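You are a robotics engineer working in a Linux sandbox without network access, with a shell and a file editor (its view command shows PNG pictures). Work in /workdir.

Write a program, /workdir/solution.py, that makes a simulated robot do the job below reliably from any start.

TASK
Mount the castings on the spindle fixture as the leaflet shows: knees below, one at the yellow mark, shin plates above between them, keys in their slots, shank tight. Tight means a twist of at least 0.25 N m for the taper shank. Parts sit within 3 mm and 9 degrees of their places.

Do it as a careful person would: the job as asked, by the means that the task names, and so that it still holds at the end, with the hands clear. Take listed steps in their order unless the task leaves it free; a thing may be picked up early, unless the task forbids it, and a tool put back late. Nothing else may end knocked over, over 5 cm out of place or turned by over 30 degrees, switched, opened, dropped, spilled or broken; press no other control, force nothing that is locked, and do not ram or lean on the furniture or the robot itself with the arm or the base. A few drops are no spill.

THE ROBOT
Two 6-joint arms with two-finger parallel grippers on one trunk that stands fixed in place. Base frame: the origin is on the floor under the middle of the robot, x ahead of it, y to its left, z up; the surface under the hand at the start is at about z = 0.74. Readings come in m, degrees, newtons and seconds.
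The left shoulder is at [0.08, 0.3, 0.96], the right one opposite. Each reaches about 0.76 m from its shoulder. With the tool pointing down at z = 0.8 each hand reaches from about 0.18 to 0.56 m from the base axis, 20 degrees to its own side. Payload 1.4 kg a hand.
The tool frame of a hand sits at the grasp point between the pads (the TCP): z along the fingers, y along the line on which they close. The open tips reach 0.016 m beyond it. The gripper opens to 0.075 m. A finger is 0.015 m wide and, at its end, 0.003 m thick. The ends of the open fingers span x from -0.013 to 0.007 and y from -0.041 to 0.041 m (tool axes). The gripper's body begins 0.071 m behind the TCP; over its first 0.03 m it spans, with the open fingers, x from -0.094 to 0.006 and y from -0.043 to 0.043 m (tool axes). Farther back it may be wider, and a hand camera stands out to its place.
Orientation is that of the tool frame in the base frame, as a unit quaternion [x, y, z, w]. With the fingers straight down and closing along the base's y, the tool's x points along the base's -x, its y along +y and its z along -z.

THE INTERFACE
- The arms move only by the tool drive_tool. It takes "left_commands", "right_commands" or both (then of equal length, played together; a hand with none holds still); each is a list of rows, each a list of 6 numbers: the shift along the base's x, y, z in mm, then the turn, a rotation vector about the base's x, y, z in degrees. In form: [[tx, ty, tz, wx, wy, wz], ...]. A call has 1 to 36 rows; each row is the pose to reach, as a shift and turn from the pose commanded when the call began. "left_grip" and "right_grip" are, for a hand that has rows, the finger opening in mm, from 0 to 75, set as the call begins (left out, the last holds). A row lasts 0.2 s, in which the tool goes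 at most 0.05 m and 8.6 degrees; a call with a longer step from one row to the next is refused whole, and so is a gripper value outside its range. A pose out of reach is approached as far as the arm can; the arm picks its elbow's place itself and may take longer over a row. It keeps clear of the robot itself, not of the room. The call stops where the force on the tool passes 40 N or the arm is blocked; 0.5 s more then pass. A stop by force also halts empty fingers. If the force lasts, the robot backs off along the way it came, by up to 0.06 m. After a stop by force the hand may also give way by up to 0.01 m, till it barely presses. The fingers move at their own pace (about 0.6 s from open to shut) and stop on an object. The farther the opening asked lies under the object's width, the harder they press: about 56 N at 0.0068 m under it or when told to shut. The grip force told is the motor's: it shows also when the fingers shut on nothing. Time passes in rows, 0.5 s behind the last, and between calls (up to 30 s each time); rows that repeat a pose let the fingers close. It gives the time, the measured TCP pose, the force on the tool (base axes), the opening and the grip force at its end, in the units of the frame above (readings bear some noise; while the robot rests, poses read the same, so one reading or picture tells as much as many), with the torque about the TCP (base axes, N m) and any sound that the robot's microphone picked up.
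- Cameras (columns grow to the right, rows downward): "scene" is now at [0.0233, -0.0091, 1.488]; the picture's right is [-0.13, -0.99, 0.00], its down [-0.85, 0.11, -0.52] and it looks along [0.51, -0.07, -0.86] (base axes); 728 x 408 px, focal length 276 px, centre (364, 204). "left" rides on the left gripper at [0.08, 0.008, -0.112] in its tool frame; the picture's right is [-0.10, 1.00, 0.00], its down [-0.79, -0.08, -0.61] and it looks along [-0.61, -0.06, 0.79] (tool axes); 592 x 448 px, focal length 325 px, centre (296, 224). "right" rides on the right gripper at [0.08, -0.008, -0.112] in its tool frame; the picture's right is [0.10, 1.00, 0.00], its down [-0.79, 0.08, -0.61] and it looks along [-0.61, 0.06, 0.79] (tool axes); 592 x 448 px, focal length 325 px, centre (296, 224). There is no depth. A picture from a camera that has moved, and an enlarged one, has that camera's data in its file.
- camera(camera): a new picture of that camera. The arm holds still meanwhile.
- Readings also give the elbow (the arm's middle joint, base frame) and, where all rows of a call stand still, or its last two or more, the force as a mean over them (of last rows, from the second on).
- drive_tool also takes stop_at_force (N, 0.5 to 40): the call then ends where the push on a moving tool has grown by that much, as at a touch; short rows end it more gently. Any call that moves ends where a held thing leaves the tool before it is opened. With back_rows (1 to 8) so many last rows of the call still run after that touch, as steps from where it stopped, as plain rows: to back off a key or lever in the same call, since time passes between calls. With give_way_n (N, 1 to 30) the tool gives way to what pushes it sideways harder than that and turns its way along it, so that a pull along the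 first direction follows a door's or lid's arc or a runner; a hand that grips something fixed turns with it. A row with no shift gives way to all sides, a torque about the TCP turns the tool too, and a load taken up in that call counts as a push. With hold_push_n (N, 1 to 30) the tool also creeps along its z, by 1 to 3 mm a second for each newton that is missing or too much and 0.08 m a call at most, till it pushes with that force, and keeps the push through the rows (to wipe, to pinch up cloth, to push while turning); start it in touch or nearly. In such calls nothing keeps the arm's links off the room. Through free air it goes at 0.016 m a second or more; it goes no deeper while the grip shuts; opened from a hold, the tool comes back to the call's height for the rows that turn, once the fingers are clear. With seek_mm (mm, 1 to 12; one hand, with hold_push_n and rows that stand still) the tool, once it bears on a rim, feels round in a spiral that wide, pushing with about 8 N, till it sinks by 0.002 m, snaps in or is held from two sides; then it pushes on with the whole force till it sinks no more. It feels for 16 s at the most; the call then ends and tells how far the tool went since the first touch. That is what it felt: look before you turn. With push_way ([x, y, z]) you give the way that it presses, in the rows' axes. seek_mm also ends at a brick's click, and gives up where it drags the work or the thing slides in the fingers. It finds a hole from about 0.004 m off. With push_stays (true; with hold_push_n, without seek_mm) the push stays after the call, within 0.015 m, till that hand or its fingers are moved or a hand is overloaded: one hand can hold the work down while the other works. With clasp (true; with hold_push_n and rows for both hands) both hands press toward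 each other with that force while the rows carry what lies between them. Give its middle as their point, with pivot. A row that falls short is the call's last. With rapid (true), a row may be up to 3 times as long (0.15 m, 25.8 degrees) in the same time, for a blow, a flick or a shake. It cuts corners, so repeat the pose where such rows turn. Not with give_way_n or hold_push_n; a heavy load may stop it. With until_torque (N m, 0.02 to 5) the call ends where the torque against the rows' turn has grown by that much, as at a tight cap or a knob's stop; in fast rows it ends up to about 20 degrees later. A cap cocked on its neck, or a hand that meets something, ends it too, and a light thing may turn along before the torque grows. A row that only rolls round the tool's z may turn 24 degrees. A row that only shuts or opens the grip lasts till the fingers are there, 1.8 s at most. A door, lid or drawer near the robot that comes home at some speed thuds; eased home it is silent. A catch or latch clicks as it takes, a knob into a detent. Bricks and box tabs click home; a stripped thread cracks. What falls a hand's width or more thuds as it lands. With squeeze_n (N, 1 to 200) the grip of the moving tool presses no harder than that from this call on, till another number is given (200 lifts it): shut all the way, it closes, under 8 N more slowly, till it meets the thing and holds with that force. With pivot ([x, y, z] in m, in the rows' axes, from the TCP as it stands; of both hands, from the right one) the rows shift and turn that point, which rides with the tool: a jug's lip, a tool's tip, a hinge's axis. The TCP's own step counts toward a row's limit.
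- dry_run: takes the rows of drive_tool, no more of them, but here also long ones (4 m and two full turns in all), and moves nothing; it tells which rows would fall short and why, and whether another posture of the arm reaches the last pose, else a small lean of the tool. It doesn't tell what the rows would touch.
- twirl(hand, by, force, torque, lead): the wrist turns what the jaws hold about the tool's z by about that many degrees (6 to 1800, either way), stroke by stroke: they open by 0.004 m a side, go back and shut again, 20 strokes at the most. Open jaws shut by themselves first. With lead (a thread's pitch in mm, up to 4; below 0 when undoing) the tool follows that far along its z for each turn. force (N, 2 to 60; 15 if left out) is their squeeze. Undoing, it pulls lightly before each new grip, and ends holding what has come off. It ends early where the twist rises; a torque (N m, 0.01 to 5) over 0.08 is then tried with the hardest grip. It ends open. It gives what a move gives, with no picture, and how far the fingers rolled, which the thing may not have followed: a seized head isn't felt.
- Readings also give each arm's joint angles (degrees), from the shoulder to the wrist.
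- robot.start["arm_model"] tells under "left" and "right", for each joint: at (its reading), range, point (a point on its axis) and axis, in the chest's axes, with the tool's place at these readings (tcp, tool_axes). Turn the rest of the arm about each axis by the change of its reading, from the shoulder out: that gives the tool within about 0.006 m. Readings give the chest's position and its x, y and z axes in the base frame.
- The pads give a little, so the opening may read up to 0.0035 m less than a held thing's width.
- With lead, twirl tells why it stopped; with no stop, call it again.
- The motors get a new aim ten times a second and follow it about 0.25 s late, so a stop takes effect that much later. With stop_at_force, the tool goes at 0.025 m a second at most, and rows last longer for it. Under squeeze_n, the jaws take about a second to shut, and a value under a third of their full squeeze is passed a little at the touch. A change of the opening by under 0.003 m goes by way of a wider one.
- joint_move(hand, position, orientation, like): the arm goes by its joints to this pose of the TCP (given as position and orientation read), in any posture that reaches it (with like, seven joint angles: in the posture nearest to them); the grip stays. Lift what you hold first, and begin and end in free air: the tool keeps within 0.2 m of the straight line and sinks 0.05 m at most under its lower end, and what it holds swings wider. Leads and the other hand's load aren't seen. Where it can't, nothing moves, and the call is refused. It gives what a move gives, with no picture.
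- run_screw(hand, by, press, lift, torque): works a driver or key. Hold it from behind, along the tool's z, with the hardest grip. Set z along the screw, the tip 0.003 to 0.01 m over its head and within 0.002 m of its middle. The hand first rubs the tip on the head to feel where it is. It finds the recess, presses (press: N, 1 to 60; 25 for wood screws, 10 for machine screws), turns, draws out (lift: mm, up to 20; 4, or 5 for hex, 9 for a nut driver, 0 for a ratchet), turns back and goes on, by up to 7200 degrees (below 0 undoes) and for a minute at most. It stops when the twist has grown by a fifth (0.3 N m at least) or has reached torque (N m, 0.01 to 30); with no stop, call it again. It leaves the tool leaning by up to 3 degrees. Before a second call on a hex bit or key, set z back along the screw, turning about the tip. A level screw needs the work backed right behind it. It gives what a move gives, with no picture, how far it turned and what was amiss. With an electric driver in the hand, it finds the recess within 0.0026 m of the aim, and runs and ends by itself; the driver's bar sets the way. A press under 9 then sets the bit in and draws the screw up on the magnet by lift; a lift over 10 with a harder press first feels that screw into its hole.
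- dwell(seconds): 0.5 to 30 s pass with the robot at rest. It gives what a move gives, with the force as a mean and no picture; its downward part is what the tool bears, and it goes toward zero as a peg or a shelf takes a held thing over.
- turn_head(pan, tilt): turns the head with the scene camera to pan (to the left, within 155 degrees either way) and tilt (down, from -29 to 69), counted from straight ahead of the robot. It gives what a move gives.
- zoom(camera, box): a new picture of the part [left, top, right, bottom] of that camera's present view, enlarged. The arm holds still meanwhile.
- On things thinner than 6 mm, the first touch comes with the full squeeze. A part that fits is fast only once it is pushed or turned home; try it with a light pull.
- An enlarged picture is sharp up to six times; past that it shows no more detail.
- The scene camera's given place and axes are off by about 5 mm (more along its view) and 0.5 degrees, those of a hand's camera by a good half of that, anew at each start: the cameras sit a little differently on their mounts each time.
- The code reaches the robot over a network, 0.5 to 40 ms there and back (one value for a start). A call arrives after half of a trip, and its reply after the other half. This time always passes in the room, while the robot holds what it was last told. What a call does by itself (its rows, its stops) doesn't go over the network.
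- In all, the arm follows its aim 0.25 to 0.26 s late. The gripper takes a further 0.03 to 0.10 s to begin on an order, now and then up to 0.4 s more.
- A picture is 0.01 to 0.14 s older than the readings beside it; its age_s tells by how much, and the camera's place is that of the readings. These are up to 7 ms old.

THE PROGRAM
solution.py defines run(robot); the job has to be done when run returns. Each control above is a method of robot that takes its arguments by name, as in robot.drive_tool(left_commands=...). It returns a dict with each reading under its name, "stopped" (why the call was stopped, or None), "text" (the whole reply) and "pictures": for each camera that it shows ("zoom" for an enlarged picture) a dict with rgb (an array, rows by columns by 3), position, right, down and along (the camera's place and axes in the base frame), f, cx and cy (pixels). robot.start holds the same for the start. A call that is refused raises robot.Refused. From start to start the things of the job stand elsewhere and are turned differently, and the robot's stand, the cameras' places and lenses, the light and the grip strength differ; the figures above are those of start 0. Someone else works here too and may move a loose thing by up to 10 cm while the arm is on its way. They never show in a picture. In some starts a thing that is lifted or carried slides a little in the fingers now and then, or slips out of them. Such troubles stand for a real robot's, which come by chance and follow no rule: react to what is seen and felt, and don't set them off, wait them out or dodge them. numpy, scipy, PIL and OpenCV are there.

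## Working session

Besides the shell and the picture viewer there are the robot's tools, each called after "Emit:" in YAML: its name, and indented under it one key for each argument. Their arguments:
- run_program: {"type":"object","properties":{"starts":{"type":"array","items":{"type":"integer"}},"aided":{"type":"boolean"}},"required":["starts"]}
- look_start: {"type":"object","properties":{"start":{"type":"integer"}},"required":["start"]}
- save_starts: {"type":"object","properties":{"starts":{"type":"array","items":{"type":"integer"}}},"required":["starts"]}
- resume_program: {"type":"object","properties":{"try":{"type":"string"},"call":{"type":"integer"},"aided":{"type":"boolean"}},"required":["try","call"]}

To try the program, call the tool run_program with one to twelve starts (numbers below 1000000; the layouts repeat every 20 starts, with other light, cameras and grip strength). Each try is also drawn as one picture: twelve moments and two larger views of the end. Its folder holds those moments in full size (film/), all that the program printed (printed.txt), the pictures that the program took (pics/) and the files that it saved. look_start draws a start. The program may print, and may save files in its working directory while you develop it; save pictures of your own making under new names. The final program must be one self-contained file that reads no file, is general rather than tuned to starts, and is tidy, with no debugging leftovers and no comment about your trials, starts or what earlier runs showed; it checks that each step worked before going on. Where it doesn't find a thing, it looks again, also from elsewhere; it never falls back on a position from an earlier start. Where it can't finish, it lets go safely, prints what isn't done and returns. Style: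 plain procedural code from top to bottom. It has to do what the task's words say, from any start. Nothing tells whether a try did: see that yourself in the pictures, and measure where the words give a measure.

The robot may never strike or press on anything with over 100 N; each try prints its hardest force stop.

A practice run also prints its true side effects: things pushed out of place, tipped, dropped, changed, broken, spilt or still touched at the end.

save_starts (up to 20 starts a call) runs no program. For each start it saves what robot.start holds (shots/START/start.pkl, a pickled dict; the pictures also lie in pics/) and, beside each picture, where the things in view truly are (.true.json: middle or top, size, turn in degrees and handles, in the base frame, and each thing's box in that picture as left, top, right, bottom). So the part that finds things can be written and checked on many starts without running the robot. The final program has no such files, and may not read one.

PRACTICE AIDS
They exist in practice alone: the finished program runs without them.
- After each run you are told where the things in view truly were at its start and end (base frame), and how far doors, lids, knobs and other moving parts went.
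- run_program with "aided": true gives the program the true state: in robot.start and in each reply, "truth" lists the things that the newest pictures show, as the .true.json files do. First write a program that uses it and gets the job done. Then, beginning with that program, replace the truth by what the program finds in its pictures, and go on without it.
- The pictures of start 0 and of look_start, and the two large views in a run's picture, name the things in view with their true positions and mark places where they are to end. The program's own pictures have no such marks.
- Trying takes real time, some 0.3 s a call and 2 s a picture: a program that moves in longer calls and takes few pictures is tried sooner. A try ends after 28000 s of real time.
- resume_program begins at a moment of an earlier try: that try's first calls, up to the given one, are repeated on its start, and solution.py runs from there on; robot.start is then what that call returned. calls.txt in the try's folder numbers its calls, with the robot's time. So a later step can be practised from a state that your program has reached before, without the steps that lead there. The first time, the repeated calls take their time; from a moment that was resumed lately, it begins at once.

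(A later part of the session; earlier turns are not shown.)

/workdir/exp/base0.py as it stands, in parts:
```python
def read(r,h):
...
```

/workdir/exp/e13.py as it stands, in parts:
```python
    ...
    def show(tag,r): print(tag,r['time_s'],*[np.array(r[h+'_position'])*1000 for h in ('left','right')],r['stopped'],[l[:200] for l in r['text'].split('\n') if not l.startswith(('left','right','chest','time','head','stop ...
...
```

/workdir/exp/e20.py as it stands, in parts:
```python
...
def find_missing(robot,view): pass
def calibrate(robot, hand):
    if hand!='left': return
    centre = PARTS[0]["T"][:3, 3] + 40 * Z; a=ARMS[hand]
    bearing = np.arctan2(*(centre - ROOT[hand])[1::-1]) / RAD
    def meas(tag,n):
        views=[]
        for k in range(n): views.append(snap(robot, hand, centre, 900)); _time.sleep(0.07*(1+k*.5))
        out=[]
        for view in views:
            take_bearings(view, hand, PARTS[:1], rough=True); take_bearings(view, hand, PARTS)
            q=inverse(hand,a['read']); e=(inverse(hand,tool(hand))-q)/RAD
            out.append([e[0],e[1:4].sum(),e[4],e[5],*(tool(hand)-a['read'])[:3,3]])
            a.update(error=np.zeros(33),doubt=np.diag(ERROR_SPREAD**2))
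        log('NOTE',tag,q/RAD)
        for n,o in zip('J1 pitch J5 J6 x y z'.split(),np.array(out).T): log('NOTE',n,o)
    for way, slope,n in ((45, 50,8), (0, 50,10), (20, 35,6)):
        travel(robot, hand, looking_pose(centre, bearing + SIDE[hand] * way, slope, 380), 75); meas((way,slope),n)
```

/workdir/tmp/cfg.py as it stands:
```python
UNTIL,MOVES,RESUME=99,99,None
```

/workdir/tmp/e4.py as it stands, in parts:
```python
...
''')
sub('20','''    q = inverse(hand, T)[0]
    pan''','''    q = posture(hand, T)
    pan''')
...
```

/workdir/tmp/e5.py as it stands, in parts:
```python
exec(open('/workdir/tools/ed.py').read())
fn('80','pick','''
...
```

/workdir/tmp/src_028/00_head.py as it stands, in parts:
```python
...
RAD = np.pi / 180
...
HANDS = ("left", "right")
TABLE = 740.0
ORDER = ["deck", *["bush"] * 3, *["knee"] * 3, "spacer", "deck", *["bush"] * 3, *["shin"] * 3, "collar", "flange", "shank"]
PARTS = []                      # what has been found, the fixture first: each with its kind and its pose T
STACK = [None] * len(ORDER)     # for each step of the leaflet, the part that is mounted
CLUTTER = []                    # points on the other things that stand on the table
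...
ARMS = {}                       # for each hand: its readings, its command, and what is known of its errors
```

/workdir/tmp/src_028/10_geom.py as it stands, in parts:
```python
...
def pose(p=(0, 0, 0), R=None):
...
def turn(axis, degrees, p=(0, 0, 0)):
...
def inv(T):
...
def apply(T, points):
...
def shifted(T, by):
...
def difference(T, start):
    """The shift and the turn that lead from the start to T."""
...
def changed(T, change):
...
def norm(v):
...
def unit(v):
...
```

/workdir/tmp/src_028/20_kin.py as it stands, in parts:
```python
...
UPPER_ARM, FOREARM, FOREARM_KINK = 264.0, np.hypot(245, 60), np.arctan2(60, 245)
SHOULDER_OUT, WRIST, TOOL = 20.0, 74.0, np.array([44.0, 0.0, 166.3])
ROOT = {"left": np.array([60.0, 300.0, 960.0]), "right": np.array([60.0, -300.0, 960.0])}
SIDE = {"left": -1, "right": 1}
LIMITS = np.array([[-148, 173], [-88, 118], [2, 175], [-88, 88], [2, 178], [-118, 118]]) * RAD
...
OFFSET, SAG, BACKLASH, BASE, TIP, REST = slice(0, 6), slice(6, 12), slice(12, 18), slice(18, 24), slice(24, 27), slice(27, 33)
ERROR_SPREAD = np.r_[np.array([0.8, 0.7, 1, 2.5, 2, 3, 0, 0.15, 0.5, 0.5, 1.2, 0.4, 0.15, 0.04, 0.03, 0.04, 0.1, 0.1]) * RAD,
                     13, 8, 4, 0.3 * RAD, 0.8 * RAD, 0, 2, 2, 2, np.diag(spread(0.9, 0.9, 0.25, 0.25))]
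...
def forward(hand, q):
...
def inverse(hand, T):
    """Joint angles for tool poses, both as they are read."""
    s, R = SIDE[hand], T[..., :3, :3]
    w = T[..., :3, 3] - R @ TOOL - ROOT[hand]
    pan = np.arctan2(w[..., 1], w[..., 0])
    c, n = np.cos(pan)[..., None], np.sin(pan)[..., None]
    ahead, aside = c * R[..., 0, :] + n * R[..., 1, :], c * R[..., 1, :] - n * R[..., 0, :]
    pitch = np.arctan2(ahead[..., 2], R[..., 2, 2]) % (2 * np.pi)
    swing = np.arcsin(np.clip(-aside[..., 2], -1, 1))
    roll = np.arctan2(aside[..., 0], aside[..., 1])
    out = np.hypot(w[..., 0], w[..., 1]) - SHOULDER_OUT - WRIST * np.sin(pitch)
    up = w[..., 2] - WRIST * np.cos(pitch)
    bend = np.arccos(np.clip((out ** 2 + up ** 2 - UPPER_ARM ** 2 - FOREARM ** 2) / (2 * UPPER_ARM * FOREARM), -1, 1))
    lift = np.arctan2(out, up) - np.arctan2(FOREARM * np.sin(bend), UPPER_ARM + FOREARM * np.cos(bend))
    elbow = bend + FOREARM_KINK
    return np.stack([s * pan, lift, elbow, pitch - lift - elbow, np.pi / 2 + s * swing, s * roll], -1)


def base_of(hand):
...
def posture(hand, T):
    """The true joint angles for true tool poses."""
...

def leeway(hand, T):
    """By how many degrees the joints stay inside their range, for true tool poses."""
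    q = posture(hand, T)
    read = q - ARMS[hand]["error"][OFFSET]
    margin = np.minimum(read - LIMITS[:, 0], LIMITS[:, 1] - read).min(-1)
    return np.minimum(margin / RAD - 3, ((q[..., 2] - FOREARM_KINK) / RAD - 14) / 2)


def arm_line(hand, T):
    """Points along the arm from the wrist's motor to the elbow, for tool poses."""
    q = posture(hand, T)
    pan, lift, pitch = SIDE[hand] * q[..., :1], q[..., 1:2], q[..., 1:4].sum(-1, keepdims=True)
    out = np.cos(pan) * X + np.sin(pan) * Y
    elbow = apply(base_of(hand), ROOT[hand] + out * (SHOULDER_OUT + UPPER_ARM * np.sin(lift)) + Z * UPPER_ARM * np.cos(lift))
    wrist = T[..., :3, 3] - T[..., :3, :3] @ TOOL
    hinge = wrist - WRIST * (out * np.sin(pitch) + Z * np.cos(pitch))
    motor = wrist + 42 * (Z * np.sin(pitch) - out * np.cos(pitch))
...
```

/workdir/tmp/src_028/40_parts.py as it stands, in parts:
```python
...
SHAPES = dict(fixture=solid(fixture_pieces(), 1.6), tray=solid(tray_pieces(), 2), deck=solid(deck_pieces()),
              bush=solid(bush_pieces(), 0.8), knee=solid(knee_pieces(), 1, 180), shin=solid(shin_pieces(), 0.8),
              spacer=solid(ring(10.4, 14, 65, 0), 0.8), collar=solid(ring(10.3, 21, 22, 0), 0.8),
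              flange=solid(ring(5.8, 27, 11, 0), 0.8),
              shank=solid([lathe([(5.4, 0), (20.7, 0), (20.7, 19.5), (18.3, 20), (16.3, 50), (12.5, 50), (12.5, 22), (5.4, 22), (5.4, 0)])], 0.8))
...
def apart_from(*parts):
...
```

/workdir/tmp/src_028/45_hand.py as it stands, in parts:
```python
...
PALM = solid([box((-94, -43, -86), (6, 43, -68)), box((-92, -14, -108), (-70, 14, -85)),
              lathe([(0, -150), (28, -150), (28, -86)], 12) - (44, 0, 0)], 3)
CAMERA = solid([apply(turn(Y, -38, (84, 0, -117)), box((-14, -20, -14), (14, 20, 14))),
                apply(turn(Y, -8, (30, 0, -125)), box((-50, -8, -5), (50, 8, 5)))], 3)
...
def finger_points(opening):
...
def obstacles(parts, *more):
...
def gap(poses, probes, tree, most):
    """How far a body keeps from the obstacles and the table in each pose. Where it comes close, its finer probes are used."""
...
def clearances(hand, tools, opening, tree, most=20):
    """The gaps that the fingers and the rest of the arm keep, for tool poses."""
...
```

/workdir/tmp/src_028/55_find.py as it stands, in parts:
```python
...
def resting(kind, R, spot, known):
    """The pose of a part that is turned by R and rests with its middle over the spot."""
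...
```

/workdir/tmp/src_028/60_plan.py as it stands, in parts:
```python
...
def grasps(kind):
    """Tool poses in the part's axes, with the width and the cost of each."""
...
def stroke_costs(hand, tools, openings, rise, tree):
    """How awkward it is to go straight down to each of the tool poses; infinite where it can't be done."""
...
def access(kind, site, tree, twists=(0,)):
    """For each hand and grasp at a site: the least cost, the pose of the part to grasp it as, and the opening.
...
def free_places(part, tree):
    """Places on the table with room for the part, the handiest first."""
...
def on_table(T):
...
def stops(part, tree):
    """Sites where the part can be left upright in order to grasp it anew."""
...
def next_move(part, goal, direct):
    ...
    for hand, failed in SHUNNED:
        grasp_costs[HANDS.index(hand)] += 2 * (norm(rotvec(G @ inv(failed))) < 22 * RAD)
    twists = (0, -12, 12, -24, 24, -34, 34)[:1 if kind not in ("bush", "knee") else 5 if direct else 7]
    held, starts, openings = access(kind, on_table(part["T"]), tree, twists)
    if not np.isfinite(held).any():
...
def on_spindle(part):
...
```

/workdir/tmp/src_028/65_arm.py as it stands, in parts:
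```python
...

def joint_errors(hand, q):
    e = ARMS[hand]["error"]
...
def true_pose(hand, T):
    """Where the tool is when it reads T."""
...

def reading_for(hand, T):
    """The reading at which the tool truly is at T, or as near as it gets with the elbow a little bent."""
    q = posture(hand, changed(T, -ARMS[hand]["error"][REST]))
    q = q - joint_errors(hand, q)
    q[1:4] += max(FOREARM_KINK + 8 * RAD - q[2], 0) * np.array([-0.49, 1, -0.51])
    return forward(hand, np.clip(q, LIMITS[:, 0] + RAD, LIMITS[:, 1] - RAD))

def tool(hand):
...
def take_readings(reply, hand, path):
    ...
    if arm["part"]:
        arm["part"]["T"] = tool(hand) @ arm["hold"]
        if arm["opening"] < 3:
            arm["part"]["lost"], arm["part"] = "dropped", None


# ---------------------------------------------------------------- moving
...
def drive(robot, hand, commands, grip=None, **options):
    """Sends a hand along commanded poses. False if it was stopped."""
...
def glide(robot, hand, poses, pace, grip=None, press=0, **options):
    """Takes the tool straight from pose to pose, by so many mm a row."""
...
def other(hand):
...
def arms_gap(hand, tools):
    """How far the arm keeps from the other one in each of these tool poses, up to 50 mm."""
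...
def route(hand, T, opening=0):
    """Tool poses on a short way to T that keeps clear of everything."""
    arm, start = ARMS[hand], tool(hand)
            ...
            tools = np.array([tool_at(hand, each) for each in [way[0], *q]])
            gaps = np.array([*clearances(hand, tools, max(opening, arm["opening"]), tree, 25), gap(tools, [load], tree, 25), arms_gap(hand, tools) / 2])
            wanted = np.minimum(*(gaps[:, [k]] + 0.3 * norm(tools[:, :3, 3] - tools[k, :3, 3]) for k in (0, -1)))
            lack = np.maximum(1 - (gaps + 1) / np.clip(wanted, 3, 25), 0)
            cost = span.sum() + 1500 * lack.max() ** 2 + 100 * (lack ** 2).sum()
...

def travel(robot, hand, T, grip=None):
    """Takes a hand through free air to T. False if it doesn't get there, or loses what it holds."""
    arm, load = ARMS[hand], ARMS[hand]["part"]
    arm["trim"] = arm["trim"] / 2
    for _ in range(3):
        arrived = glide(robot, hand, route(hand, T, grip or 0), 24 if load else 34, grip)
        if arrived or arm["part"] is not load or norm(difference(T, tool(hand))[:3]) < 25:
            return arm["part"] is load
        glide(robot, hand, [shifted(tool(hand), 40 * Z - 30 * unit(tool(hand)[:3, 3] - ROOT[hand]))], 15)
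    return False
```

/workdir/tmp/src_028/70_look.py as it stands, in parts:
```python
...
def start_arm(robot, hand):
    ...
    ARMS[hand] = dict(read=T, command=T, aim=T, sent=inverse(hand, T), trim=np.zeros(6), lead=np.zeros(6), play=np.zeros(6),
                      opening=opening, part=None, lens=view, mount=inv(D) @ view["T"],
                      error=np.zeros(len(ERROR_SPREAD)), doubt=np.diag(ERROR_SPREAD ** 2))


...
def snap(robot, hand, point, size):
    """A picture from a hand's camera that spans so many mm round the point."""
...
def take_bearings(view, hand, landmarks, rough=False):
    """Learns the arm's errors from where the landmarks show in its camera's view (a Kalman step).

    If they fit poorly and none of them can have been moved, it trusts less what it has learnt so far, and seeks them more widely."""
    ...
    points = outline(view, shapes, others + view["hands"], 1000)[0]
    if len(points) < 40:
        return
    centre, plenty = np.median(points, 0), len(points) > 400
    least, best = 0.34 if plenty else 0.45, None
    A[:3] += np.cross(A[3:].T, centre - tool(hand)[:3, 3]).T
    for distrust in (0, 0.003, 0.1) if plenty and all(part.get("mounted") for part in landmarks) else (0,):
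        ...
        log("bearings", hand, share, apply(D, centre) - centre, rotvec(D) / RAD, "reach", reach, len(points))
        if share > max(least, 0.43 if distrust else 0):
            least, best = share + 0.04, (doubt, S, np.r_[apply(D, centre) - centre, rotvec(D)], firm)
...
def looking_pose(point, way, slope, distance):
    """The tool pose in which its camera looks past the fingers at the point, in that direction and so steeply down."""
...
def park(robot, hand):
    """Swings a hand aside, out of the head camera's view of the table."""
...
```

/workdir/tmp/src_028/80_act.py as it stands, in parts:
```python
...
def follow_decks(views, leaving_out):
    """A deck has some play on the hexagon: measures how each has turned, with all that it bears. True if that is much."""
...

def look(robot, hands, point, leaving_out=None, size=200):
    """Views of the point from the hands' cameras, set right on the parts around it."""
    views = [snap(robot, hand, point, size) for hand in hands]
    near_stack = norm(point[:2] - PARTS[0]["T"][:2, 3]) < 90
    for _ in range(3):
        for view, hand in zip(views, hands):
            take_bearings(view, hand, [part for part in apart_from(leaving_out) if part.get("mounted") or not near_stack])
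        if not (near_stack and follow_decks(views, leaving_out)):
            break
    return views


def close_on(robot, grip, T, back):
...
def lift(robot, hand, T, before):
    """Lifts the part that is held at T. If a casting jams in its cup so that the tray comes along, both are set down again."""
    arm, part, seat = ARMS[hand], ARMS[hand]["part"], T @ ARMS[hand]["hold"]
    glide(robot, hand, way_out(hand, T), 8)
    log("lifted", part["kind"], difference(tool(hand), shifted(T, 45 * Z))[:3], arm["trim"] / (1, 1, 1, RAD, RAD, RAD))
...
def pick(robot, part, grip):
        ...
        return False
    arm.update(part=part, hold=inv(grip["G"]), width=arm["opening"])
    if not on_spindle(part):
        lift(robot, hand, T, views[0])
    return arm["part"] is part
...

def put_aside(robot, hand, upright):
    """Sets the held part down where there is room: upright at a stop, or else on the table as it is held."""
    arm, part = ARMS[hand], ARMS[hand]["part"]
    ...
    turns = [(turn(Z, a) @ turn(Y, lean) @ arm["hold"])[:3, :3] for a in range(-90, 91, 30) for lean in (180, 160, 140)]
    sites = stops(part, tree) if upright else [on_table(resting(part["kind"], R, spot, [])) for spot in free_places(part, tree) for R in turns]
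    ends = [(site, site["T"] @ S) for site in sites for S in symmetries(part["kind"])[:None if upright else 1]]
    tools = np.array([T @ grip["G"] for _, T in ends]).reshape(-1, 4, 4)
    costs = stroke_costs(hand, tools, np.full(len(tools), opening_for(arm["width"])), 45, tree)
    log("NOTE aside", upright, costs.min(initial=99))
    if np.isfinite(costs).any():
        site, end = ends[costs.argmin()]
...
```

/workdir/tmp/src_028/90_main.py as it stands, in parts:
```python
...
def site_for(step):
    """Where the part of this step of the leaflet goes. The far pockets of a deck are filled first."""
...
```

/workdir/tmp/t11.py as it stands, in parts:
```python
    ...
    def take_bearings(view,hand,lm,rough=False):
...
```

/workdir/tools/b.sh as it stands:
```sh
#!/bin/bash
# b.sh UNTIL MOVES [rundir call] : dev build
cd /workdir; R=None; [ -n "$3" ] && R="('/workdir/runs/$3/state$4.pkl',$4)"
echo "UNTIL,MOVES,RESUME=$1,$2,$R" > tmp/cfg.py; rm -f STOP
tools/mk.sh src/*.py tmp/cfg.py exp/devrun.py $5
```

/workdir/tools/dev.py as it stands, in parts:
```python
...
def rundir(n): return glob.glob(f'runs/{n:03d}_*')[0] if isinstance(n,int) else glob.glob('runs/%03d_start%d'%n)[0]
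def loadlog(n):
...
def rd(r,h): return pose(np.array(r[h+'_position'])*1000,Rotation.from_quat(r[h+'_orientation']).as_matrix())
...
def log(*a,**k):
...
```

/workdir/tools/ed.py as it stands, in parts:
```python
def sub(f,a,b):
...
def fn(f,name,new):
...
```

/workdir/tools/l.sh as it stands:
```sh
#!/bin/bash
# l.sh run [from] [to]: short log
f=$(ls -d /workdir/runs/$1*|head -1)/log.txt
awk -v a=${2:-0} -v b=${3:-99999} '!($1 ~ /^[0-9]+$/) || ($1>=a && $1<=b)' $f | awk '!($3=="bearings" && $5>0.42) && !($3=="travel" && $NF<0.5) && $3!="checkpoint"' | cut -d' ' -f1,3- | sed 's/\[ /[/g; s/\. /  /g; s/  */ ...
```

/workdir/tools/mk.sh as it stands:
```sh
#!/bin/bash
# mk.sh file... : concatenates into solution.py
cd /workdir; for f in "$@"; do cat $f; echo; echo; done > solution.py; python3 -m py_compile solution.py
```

```bash
cd /workdir && for d in runs/02[68]_start*; do echo -n "$(basename $d): "; awk '$3=="MOVE"||$3=="checkpoint"||$3=="watch"{exit} $3=="bearings"{ $1="";$2="";$3=""; print}' $d/log.txt | sed 's/\[ */[/g' | awk '{h=substr($1,1,1); gsub(/[\[\]]/," "); printf "%s%.2f/%.0f ",h,$2,sqrt($3*$3+$4*$4+$5*$5)}'; echo; done | head -30; grep -n "shank" src/40_parts.py
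```

```text
026_start40: l0.71/13 l0.65/2 l0.69/4 l0.66/2 l0.68/3 l0.67/2 r0.78/4 r0.63/2 r0.74/4 r0.69/2 r0.65/4 r0.61/3 
026_start42: l0.76/25 l0.69/4 l0.71/4 l0.73/2 l0.71/3 l0.73/3 r0.79/9 r0.62/2 r0.74/4 r0.67/3 r0.65/4 r0.59/4 
026_start43: l0.80/14 l0.65/2 l0.70/3 l0.66/1 l0.71/2 l0.64/1 r0.78/13 r0.66/1 r0.71/5 r0.66/1 r0.69/3 r0.64/2 
026_start45: l0.72/27 l0.65/3 l0.69/3 l0.66/2 l0.70/2 l0.63/1 r0.80/6 r0.62/1 r0.74/3 r0.66/1 r0.72/3 r0.60/2 
026_start47: l0.72/17 l0.65/2 l0.64/4 l0.67/2 l0.70/5 l0.67/1 r0.74/26 r0.65/2 r0.72/2 r0.72/2 r0.66/4 r0.67/3 
026_start53: l0.80/25 l0.68/3 l0.70/6 l0.70/1 l0.66/3 l0.63/2 r0.79/21 r0.59/2 r0.67/3 r0.57/2 r0.65/2 r0.55/3 
026_start55: l0.74/35 l0.67/4 l0.70/4 l0.71/2 l0.71/4 l0.68/3 r0.72/15 r0.61/2 r0.67/3 r0.66/2 r0.62/4 r0.58/3 
026_start56: l0.79/20 l0.73/2 l0.70/2 l0.72/2 l0.74/3 l0.67/1 r0.77/21 r0.62/3 r0.70/6 r0.64/2 r0.64/3 r0.59/4 
028_start61: l0.77/22 l0.68/1 l0.75/4 l0.71/0 l0.68/3 l0.66/2 r0.78/7 r0.63/1 r0.70/7 r0.66/1 r0.73/2 r0.66/2 
028_start64: l0.74/9 l0.63/3 l0.69/4 l0.67/1 l0.65/3 l0.63/2 r0.74/12 r0.64/2 r0.69/4 r0.64/3 r0.67/2 r0.65/3 
028_start66: l0.79/7 l0.69/2 l0.71/4 l0.67/1 l0.70/2 l0.67/2 r0.76/8 r0.61/2 r0.70/2 r0.63/3 r0.67/3 r0.57/3 
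028_start68: l0.81/18 l0.73/2 l0.73/2 l0.75/0 l0.72/2 l0.68/1 r0.74/18 r0.62/1 r0.69/4 r0.63/2 r0.68/3 r0.60/3 
028_start69: l0.75/15 l0.70/1 l0.67/3 l0.68/1 l0.71/1 l0.65/1 r0.79/28 r0.68/3 r0.74/1 r0.69/1 r0.69/4 r0.64/2 
028_start70: l0.76/24 l0.69/2 l0.74/37 l0.71/1 l0.18/24 l0.21/25 l0.68/57 l0.66/2 r0.74/7 r0.63/2 r0.71/4 r0.66/2 r0.62/2 r0.60/3 
028_start71: l0.77/21 l0.61/3 l0.13/6 l0.13/6 l0.68/50 l0.65/3 l0.17/17 l0.17/17 l0.21/23 l0.14/15 r0.77/13 r0.64/1 r0.73/4 r0.66/1 r0.65/3 r0.60/3 
028_start73: l0.77/22 l0.66/1 l0.71/4 l0.67/1 l0.68/3 l0.62/1 r0.83/17 r0.65/2 r0.72/5 r0.65/1 r0.68/2 r0.59/2 
028_start75: l0.74/25 l0.66/2 l0.68/2 l0.69/1 l0.71/2 l0.65/1 r0.72/25 r0.60/1 r0.69/2 r0.64/1 r0.66/4 r0.60/2 
028_start77: l0.73/11 l0.63/2 l0.64/5 l0.64/2 l0.69/1 l0.62/2 r0.76/12 r0.63/2 r0.69/3 r0.61/2 r0.65/4 r0.56/3 
77:              shank=solid([lathe([(5.4, 0), (20.7, 0), (20.7, 19.5), (18.3, 20), (16.3, 50), (12.5, 50), (12.5, 22), (5.4, 22), (5.4, 0)])], 0.8))
80:COUNT = dict(fixture=1, tray=1, deck=2, flange=1, shank=1, collar=1, spacer=1, shin=3, knee=3, bush=6)
81:WEIGHT = dict(deck=2.1, flange=1.5, shank=2.5, collar=0.1, spacer=1.1, shin=0.4, knee=1.5, bush=0.0)
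```

```bash
cd /workdir && cat > tmp/e1.py <<'E'
exec(open('/workdir/tools/ed.py').read())
fn('20','leeway','''
def leeway(hand, T):
    """By how many degrees the joints stay inside their range, as they stand and as they are read, for true tool poses."""
    q = np.array([inverse(hand, T), posture(hand, T) - ARMS[hand]["error"][OFFSET]])
    margin = np.minimum(q - LIMITS[:, 0], LIMITS[:, 1] - q).min(-1)
    return np.minimum(margin / RAD - 3, ((q[..., 2] - FOREARM_KINK) / RAD - 14) / 2).min(0)


def within_range(hand, q):
    """The tool pose of the nearest posture in which the elbow is a little bent and no joint is at its stop."""
    q = q + max(FOREARM_KINK + 10 * RAD - q[2], 0) * np.array([0, -0.49, 1, -0.51, 0, 0])
    return forward(hand, np.clip(q, LIMITS[:, 0] + RAD, LIMITS[:, 1] - RAD))
''')
sub('20','''    """Joint angles for tool poses, both as they are read."""''','''    """Joint angles for tool poses."""''')
sub('20','''    q = posture(hand, T)
    pan, lift, pitch''','''    q = inverse(hand, T)
    pan, lift, pitch''')
sub('20','''apply(base_of(hand), ROOT[hand] + out * (SHOULDER_OUT + UPPER_ARM * np.sin(lift)) + Z * UPPER_ARM * np.cos(lift))''','''ROOT[hand] + out * (SHOULDER_OUT + UPPER_ARM * np.sin(lift)) + Z * UPPER_ARM * np.cos(lift)''')
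fn('65','reading_for','''
def reading_for(hand, T):
    """The reading at which the tool truly is at T, or as near as it gets."""
    q = posture(hand, changed(within_range(hand, inverse(hand, T)), -ARMS[hand]["error"][REST]))
    return within_range(hand, q - joint_errors(hand, q))
''')
sub('65','''            gaps = np.array([*clearances(hand, tools, max(opening, arm["opening"]), tree, 25), gap(tools, [load], tree, 25), arms_gap(hand, tools) / 2])
''','''            gaps = np.array([*clearances(hand, tools, max(opening, arm["opening"]), tree, 25), gap(tools, [load], tree, 25),
                             arms_gap(hand, tools) / 2, 20 + 2 * leeway(hand, tools)])
''')
sub('65','''"""Tool poses on a short way to T that keeps clear of everything."""''','''"""Tool poses on a short way to T that keeps clear of everything, and of the ends of the joints' ranges."""''')
fn('65','travel','''
def travel(robot, hand, T, grip=None):
    """Takes a hand through free air to T. False if it doesn't get there, or loses what it holds.

    An arm that has been nearly stretched is given time to come to rest."""
    arm, load = ARMS[hand], ARMS[hand]["part"]
    arm["trim"] = arm["trim"] / 2
    for _ in range(3):
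        way = route(hand, T, grip or 0)
        arrived = glide(robot, hand, way, 24 if load else 34, grip)
        if inverse(hand, way)[:, 2].min() < 40 * RAD:
            drive(robot, hand, [arm["command"]] * 4)
        if arrived or arm["part"] is not load or norm(difference(T, tool(hand))[:3]) < 25:
            return arm["part"] is load
        glide(robot, hand, [shifted(tool(hand), 40 * Z - 30 * unit(tool(hand)[:3, 3] - ROOT[hand]))], 15)
    return False
''')
sub('70','''    """Learns the arm's errors from where the landmarks show in its camera's view (a Kalman step).
''','''    """Learns the arm's errors from where the landmarks show in its camera's view (a Kalman step). False if they don't show.
''')
sub('70','''    if len(points) < 40:
        return
''','''    if len(points) < 40:
        return True
''')
sub('70','''    least, best = 0.34 if plenty else 0.45, None
''','''    least, best, shown = 0.34 if plenty else 0.45, None, False
''')
sub('70','''        if share > max(least, 0.43 if distrust else 0):''','''        shown |= share > 0.3
        if share > max(least, 0.43 if distrust else 0):''')
sub('70','''            arm["part"]["T"] = tool(hand) @ arm["hold"]


def measure''','''            arm["part"]["T"] = tool(hand) @ arm["hold"]
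    return shown


def measure''')
sub('70','''lens=view, mount=inv(D) @ view["T"],
                      error=np.zeros(len(ERROR_SPREAD)), doubt=np.diag(ERROR_SPREAD ** 2))
''','''lens=view, mount=inv(D) @ view["T"])
    forget_errors(hand)
''')
sub('65','''def joint_errors(hand, q):''','''def forget_errors(hand):
    ARMS[hand].update(error=np.zeros(len(ERROR_SPREAD)), doubt=np.diag(ERROR_SPREAD ** 2))


def joint_errors(hand, q):''')
fn('70','calibrate','''
def calibrate(robot, hand):
    """Looks at the fixture from a few sides to learn the arm's errors. It begins anew if the views don't agree."""
    centre, fixed = PARTS[0]["T"][:3, 3] + 40 * Z, [part for part in PARTS if part.get("mounted")]
    bearing = np.arctan2(*(centre - ROOT[hand])[1::-1]) / RAD
    park(robot, other(hand))
    for aside in (0, 6, -6):
        forget_errors(hand)
        corrections = []
        for way, steepest in ((45, 50), (0, 50), (20, 35)):
            tools = np.array([looking_pose(centre, bearing + aside + SIDE[hand] * way, slope, 380) for slope in range(steepest, 24, -5)])
            travel(robot, hand, tools[leeway(hand, tools).clip(max=12).argmax()], 75)
            view, before = snap(robot, hand, centre, 400), tool(hand)
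            shown = take_bearings(view, hand, fixed, rough=True) and take_bearings(view, hand, PARTS)
            corrections.append(norm(difference(tool(hand), before)[:3]) if shown else np.inf)
        log("NOTE calibrate" if max(corrections[1:]) > 8 else "calibrate", hand, *corrections)
        if max(corrections[1:]) < 12:
            break
    park(robot, hand)
''')
fn('80','look','''
def look(robot, hands, point, leaving_out=None, size=200):
    """Views of the point from the hands' cameras, set right on the parts around it. A free hand's view counts only if these show in it."""
    views = [snap(robot, hand, point, size) for hand in hands]
    near_stack = norm(point[:2] - PARTS[0]["T"][:2, 3]) < 90
    landmarks = [part for part in apart_from(leaving_out) if part.get("mounted") or not near_stack]
    for _ in range(3):
        useful = [take_bearings(view, hand, landmarks) or ARMS[hand]["part"] for view, hand in zip(views, hands)]
        if not (near_stack and follow_decks(views, leaving_out)):
            break
    return list(itertools.compress(views, useful)) or views
''')
sub('80','''def put_aside(robot, hand, upright):
    """Sets the held part down where there is room: upright at a stop, or else on the table as it is held."""''','''def put_aside(robot, hand, upright):
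    """Sets the held part down where there is room: upright at a stop, or else on the table as it is held, or where it was picked."""''')
sub('80','''    sites = stops(part, tree) if upright else [on_table(resting(part["kind"], R, spot, [])) for spot in free_places(part, tree) for R in turns]
''','''    lying = [resting(part["kind"], R, spot, []) for spot in free_places(part, tree) for R in turns]
    sites = stops(part, tree) if upright else [on_table(T) for T in (*lying, part["origin"])]
''')
sub('80','''    log("NOTE aside", upright, costs.min(initial=99))
''','''    costs[-1:] += 10 * (not upright)
    log("NOTE aside", upright, costs.min(initial=99))
''')
sub('80','''    arm.update(part=part, hold=inv(grip["G"]), width=arm["opening"])
    if not on_spindle(part):''','''    arm.update(part=part, hold=inv(grip["G"]), width=arm["opening"])
    part["origin"] = T @ arm["hold"]
    if not on_spindle(part):''')
sub('80','''    arm, part, seat = ARMS[hand], ARMS[hand]["part"], T @ ARMS[hand]["hold"]
''','''    arm, part, seat = ARMS[hand], ARMS[hand]["part"], ARMS[hand]["part"]["origin"]
''')
sub('60','''    twists = (0, -12, 12, -24, 24, -34, 34)[:1 if kind not in ("bush", "knee") else 5 if direct else 7]
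    held, starts, openings = access(kind, on_table(part["T"]), tree, twists)''','''    held, starts, openings = access(kind, on_table(part["T"]), tree, (0, -12, 12) if kind in ("bush", "knee") else (0,))''')
E
python3 tmp/e1.py && cat tools/dev.py | head -30 && cat > tmp/st.py <<'E'
exec(open('/workdir/tools/dev.py').read())
for h in HANDS: ARMS[h]=dict(error=np.zeros(33))
def build(F):
    PARTS[:]=[dict(kind='fixture',T=F,mounted=True)]; CLUTTER[:]=[np.zeros((1,3))]; STACK[:]=[None]*18
    for k,kind in enumerate(ORDER):
        STACK[k]=dict(kind=kind,T=site_for(k)['T'],mounted=True); PARTS.append(STACK[k])
def ls(shank,rise,lim=2):
    tree,best=obstacles(apart_from(shank)),(None,None,[])
    turns=np.array([turn(Z,-a) for a in range(0,720,5)])
    for hand,G in itertools.product(HANDS,[G for G in grasps('shank')[0] if G[2,2]<-.3]):
        good=stroke_costs(hand,pose(shank['T'][:3,3])@turns@G,np.full(len(turns),62),rise,tree)<lim
        for ok,ind in itertools.groupby(range(len(turns)),good.__getitem__):
            s=turns[list(ind)]
            if ok and len(s)>len(best[2]): best=hand,G,s
    return '%s n%d t%.0f'%(best[0],len(best[2]),np.arccos(-best[1][2,2])/RAD) if best[0] else 'none'
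for x,y in ((450,-100),(500,0),(500,100),(555,-110),(560,-70),(560,0)):
    build(turn(Z,0,(x,y,TABLE)))
    for e in (0,1,-1):
        for h in HANDS: ARMS[h]['error'][3]=e*6.5*RAD; ARMS[h]['error'][18]=e*30
        print(x,y,e,[ls(STACK[-1],r) for r in (0,45)],flush=True)
E
tools/b.sh 99 99 "" "" && timeout 500 python3 tmp/st.py | head -30
```

```text
import os
os.environ['OPENBLAS_NUM_THREADS']='1'
import glob,pickle,sys,os,time
os.chdir('/workdir')
for f in sorted(glob.glob('src/*.py')): exec(compile(open(f).read(),f,'exec'))
np.set_printoptions(precision=2,suppress=True,linewidth=170)
def rundir(n): return glob.glob(f'runs/{n:03d}_*')[0] if isinstance(n,int) else glob.glob('runs/%03d_start%d'%n)[0]
def loadlog(n):
    d=rundir(n); f=open(d+'/log.pkl','rb'); L=[]
    try:
        while 1: L.append(pickle.load(f))
    except Exception: pass
    files=sorted([x for x in glob.glob(d+'/pics/*.png')],key=lambda x:int(os.path.basename(x).split('_')[0]))
    first=int(os.path.basename(files[0]).split('_')[0]) if L[0][3]['pictures'] else -1
    for k,p in L[0][3]['pictures'].items(): p['file']=d+f'/pics/{first:03d}_{k}.png'
    files=[x for x in files if int(os.path.basename(x).split('_')[0])!=first]
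    for e in L[1:]:
        for k,p in e[3]['pictures'].items(): p['file']=files.pop(0) if files else None
    return L
def mkview(p):
    return dict(rgb=cv2.imread(p['file'])[:,:,::-1].copy() if 'rgb' not in p else p['rgb'],f=p['f'],centre=np.array([p['cx'],p['cy']])-0.5,levels={},hands=[],
       T=pose(np.array(p['position'])*1000,Rotation.from_matrix(np.array([p['right'],p['down'],p['along']]).T).as_matrix()))
def rd(r,h): return pose(np.array(r[h+'_position'])*1000,Rotation.from_quat(r[h+'_orientation']).as_matrix())
def views(n):
    V={}
    for k,name,kw,r,dt in loadlog(n):
        if 'left_position' in r: state=r; hist=(hist if k else [])+[r]
        for c,p in r['pictures'].items():
            v=mkview(p); v['reply']=r; v['state']=state; v['hist']=hist; v['call']=k; v['cam']=kw.get('camera',c); i=int(os.path.basename(p['file']).split('_')[0]); V[i if k else c]=v
    return V
450 -100 0 ['right n34 t10', 'right n30 t35']
450 -100 1 ['right n34 t10', 'right n30 t35']
450 -100 -1 ['right n30 t45', 'right n29 t57']
500 0 0 ['left n29 t60', 'left n28 t70']
500 0 1 ['left n29 t60', 'left n28 t70']
500 0 -1 ['left n28 t70', 'left n26 t70']
500 100 0 ['left n31 t40', 'left n29 t50']
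500 100 1 ['left n31 t40', 'left n29 t50']
500 100 -1 ['left n29 t60', 'left n28 t60']
555 -110 0 ['right n29 t60', 'right n28 t70']
555 -110 1 ['right n29 t60', 'right n28 t70']
555 -110 -1 ['right n27 t60', 'right n27 t70']
560 -70 0 ['right n28 t70', 'right n27 t70']
560 -70 1 ['right n27 t55', 'right n27 t70']
560 -70 -1 ['right n26 t70', 'right n25 t70']
560 0 0 ['left n26 t70', 'left n25 t70']
560 0 1 ['left n26 t70', 'left n25 t70']
560 0 -1 ['left n25 t70', 'left n23 t70']
```

```bash
cd /workdir && timeout 100 python3 tools/q.py 28 73 296 304 | head -20; tools/l.sh 026_start53 0 9999 | grep -n -A14 "MOVE 7 spacer" | head -40; timeout 100 python3 tools/v.py 028_start73 48 0 600 | head
```

```text
296 r 13 5.1s [ 23. 70. 43. 19. 57. -21.] [-0.2 -0.5 0.7 0.1 -0.2 -0.3] [-1. -2. 0.] [-1. -2. 0.] [-0. 0. 0.1] 44 
298 r 7 2.2s [ 26. 70. 56. 2. 71. -10.] [-0.5 -0.7 -1.7 0.3 -0.1 -0.7] [12. -2. 19.] [11. 2. 0.] [-0.2 0.3 0.2] 44 
299 r 4 1.4s [26. 70. 57. 2. 71. -9.] [-0.7 -1.1 -0.8 -1.5 0.4 -1.1] [16. -3. 22.] [-2. -2. 3.] [-0.1 0. 0.2] 44 
300 r 4 1.3s [27. 71. 56. 4. 70. -9.] [-0.9 -1.2 -0.6 -2. 0.7 -1.2] [19. -5. 22.] [11. 3. 0.] [-0.2 0.4 0.3] 44 
301 r 3 1.1s [27. 71. 55. 5. 71. -9.] [-1. -1.4 -0.7 -1.9 0.4 -1.4] [19. -6. 24.] [7. 1. 2.] [-0.2 0.3 0.4] 44 
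302 r 2 0.9s [27. 71. 55. 5. 70. -9.] [-1.1 -1.5 -0.3 -2. 0.6 -1.3] [19. -7. 24.] [-1. -3. 3.] [-0.2 0.3 0.3] 44 
303 r 6 1.8s [27. 65. 54. 11. 70. -9.] [-0.6 1.8 0.1 -0.4 -0.1 -0.9] [ 1. -8. -18.] [ 6. 1. -4.] [ 0.2 -0.2 0.1] 44 
304 l 24 5.3s [-68. 7. 92. 64. 90. 5.] [ 0.1 -0.2 0.8 -0.1 -0.4 -0.2] [ 0. -3. -3.] [ 0. 0. -2.] [-0. -0. -0.1] 75 
187:304 MOVE 7 spacer r goal 3.28 28 [634.1 31.4 772.2] tilt 60.0
188-306 bearings right 0.18 [1.8 -1.5 1.7] [1.1 0 -0.4] reach 7.38 851
189-306 measure spacer 0.26 [3.9 -8.3 2.8] [-0.1 0.3 -13.1] #48
190-306 NOTE failed
191-307 travel right [170 -620 1000.] lack 0.0 0.56
192-315 survey [] #49
193:315 MOVE 7 spacer r goal 8.27 28 [624.5 33.6 772.4] tilt 60.0
194-317 bearings right 0.42 [-0.8 -1.5 1 ] [-0.3 0.5 0.7] reach 7.27 868
195-317 measure spacer 0.62 [-4.4 0.9 -1.6] [0.1 -1.1 8.1] #50
196-321 pick off [-27.5 -13.5 -24 ]
197-322 NOTE failed
198-323 !! drive_tool stopped in row 7 (right hand): the force on the tool passed its limit at 40 N (t []
199-331 survey [('spacer', 1)] #51
200-331 watch right 2.25 9.37
201-334 watch right 3.43 5.56
202-337 watch right 2.47 5.61
203-340 NOTE hunt spacer [491 -54.5 772.5] 0.3 [454.8 -46.2 777.9] 0.13 #52
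204-340 watch right 2.0 2.93
205-343 watch right 4.18 5.58
206-346 watch right 3.3 7.0
207-348 bearings right 0.42 [-1.3 0.2 0.2] [-0.2 0.3 0.2] reach 6.89 921
--
214:359 MOVE 7 spacer r goal 25.83 28 [605.6 46.2 769.7] tilt 60.0
215-361 bearings right 0.32 [-2.9 -1.4 2.5] [-0.2 0.1 1.4] reach 6.19 874
216-361 measure spacer 0.79 [-4.5 2.3 3.7] [-0.3 0.3 4.2] #56
217-365 pick off [-26.9 -8.3 -21.5]
218-366 NOTE failed
219-367 travel right [170 -620 1000.] lack 0.0 0.87
220-368 !! drive_tool stopped in row 5 (right hand): the force on the tool passed its limit at 40 N (t []
221-376 survey [('spacer', 1)] #57
222-376 watch right 2.16 8.96
223-378 bearings right 0.38 [-0 0 1.5] [0.1 0.1 -0.2] reach 7.35 880
224-379 watch right 2.3 5.28
225-382 watch right 2.12 6.03
226-384 bearings right 0.38 [-0.1 -0.5 -0.1] [-0.2 0.1 -0.1] reach 7.15 670
227-385 NOTE hunt spacer [442.5 -122.8 772.5] 0.35 [474 -122.8 751 ] 0.0 #58
228-386 watch left 2.55 9.56
--
233:395 MOVE 7 spacer l stop 7.96 28 [614.7 118.2 751.8] tilt 40.0
234-397 measure spacer 0.7 [0.9 -0.3 -0.2] [-0.3 -0.8 0.1] #61
```

View /workdir/tmp/a.png

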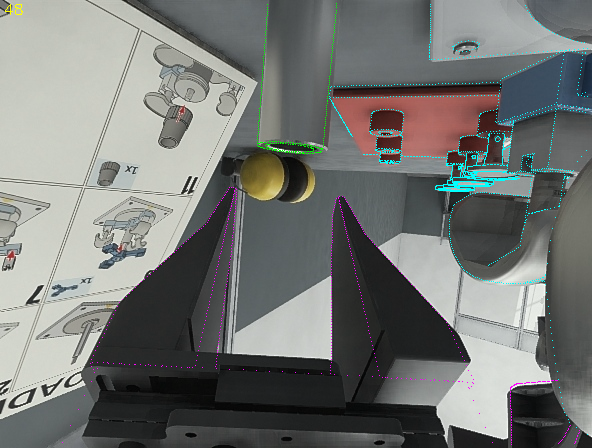

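```bash
cd /workdir && ls runs/028_start73/state29* runs/026_start53/state3*; cat > tmp/t20.py <<'E'
exec(open('/workdir/tools/dev.py').read())
def chk(run,st,calls):
    P,C,A,S,_=pickle.load(open(rundir(run)+f'/state{st}.pkl','rb')); PARTS[:]=P; CLUTTER[:]=C; ARMS.update(A); STACK[:]=S
    L={e[0]:e for e in loadlog(run)}
    for n in calls:
        o=L[n][3]; T=true_pose('right',rd(o,'right')); print(run,n,T[:3,3].round(),T[:3,2].round(2),T[:3,0].round(2),'leeway',leeway('right',T).round(1))
        for name,pts,r in (('fing',apply(T,finger_points(44)),0),('palm',apply(T,PALM['skin']),0),('cam',apply(T,CAMERA['skin']),0),('arm',arm_line('right',T),40)):
            res=[]
            for p in PARTS+[None]:
                q=apply(p['T'],SHAPES[p['kind']]['skin']) if p else np.concatenate(CLUTTER)
                d,i=cKDTree(q).query(pts); res.append((round(d.min()-r,1),p['kind'] if p else 'clutter',q[i[d.argmin()]].round().tolist()))
            print('   ',name,'zmin',pts[:,2].min().round()-r,sorted(res)[:2])
    for e in L.values():
        if e[3].get('truth'): tr=e[3]['truth']; break
    print([(t.get('name'),np.round(np.array(t.get('middle',t.get('top')))*1000).tolist(),t.get('size')) for t in (tr if isinstance(tr,list) else list(tr.values())[0])][:16])
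chk((28,73),295,(298,302)); chk((26,53),315,(318,321))
E
timeout 100 python3 tmp/t20.py 2>&1 | cut -c1-900 | head -40; ls runs/028_start73/ | grep -v pkl
```

```text
runs/026_start53/state304.pkl
runs/026_start53/state306.pkl
runs/026_start53/state32.pkl
runs/026_start53/state322.pkl
runs/026_start53/state366.pkl
runs/028_start73/state295.pkl
(28, 73) 298 [640.  32. 798.] [ 0.55  0.65 -0.53] [-0.33 -0.42 -0.85] leeway 13.2
    fing zmin 785.0 [(np.float64(3.2), 'spacer', [619.0, 37.0, 796.0]), (np.float64(25.0), 'knee', [549.0, 33.0, 829.0])]
    palm zmin 828.0 [(np.float64(27.2), 'knee', [549.0, 33.0, 834.0]), (np.float64(29.3), 'knee', [549.0, -29.0, 835.0])]
    cam zmin 773.0 [(np.float64(0.2), 'bush', [535.0, -63.0, 798.0]), (np.float64(0.5), 'knee', [559.0, -73.0, 830.0])]
    arm zmin 883.0 [(np.float64(34.0), 'knee', [555.0, -51.0, 850.0]), (np.float64(37.7), 'fixture', [504.0, -1.0, 931.0])]
(28, 73) 302 [635.  32. 790.] [ 0.54  0.64 -0.55] [-0.34 -0.43 -0.84] leeway 13.5
    fing zmin 777.0 [(np.float64(6.2), 'spacer', [621.0, 40.0, 795.0]), (np.float64(22.6), 'knee', [548.0, 33.0, 826.0])]
    palm zmin 821.0 [(np.float64(24.5), 'knee', [549.0, 33.0, 834.0]), (np.float64(26.5), 'knee', [549.0, -29.0, 830.0])]
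    cam zmin 768.0 [(np.float64(0.4), 'bush', [528.0, -68.0, 797.0]), (np.float64(0.5), 'deck', [530.0, -70.0, 768.0])]
    arm zmin 877.0 [(np.float64(27.4), 'knee', [555.0, -51.0, 850.0]), (np.float64(35.7), 'fixture', [504.0, -1.0, 931.0])]
Traceback (most recent call last):
  File "/workdir/tmp/t20.py", line 16, in <module>
    chk((28,73),295,(298,302)); chk((26,53),315,(318,321))
    ~~~^^^^^^^^^^^^^^^^^^^^^^^
  File "/workdir/tmp/t20.py", line 15, in chk
    print([(t.get('name'),np.round(np.array(t.get('middle',t.get('top')))*1000).tolist(),t.get('size')) for t in (tr if isinstance(tr,list) else list(tr.values())[0])][:16])
                                   ~~~~~~~~~~~~~~~~~~~~~~~~~~~~~~~~~~~~~~^~~~~
TypeError: unsupported operand type(s) for *: 'NoneType' and 'int'
calls.txt
film
film.png
log.txt
pics
printed.txt
solution.py
```

Emit:
look_start:
  start: 13

```text
time_s: 0.0
left_position: [0.3929, 0.3005, 0.8897]
left_orientation: [0.004, 1.0, 0.005, -0.013]
left_contact_force: [0.6, -0.1, 0.7]
left_moment: [0.03, 0.0, 0.0]
left_grip_width: 0.0752
left_grasp_force: 0.0
left_joint angles: [0.2, 27.0, 0.0, 92.0, 62.5, 90.6, -0.2]
left_elbow: [0.2016, 0.2985, 1.1948]
right_position: [0.3956, -0.3021, 0.8825]
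right_orientation: [0.0, 1.0, -0.002, -0.005]
right_contact_force: [-0.4, -0.8, 0.1]
right_moment: [-0.01, 0.01, 0.01]
right_grip_width: 0.0752
right_grasp_force: 0.1
right_joint angles: [-0.2, 27.2, 0.0, 93.2, 60.1, 90.2, -0.2]
right_elbow: [0.2015, -0.3, 1.192]
chest position: [-0.0002, 0.0, 0.96]
chest axes: [[1.0, 0.0, 0.0], [0.0, 1.0, 0.0], [0.0, 0.0, 1.0]]
head pan, tilt: [7.7, 63.4]
pictures: runs/031_start13/pics/000_scene.png, runs/031_start13/pics/000_right.png, runs/031_start13/pics/000_left.png
```

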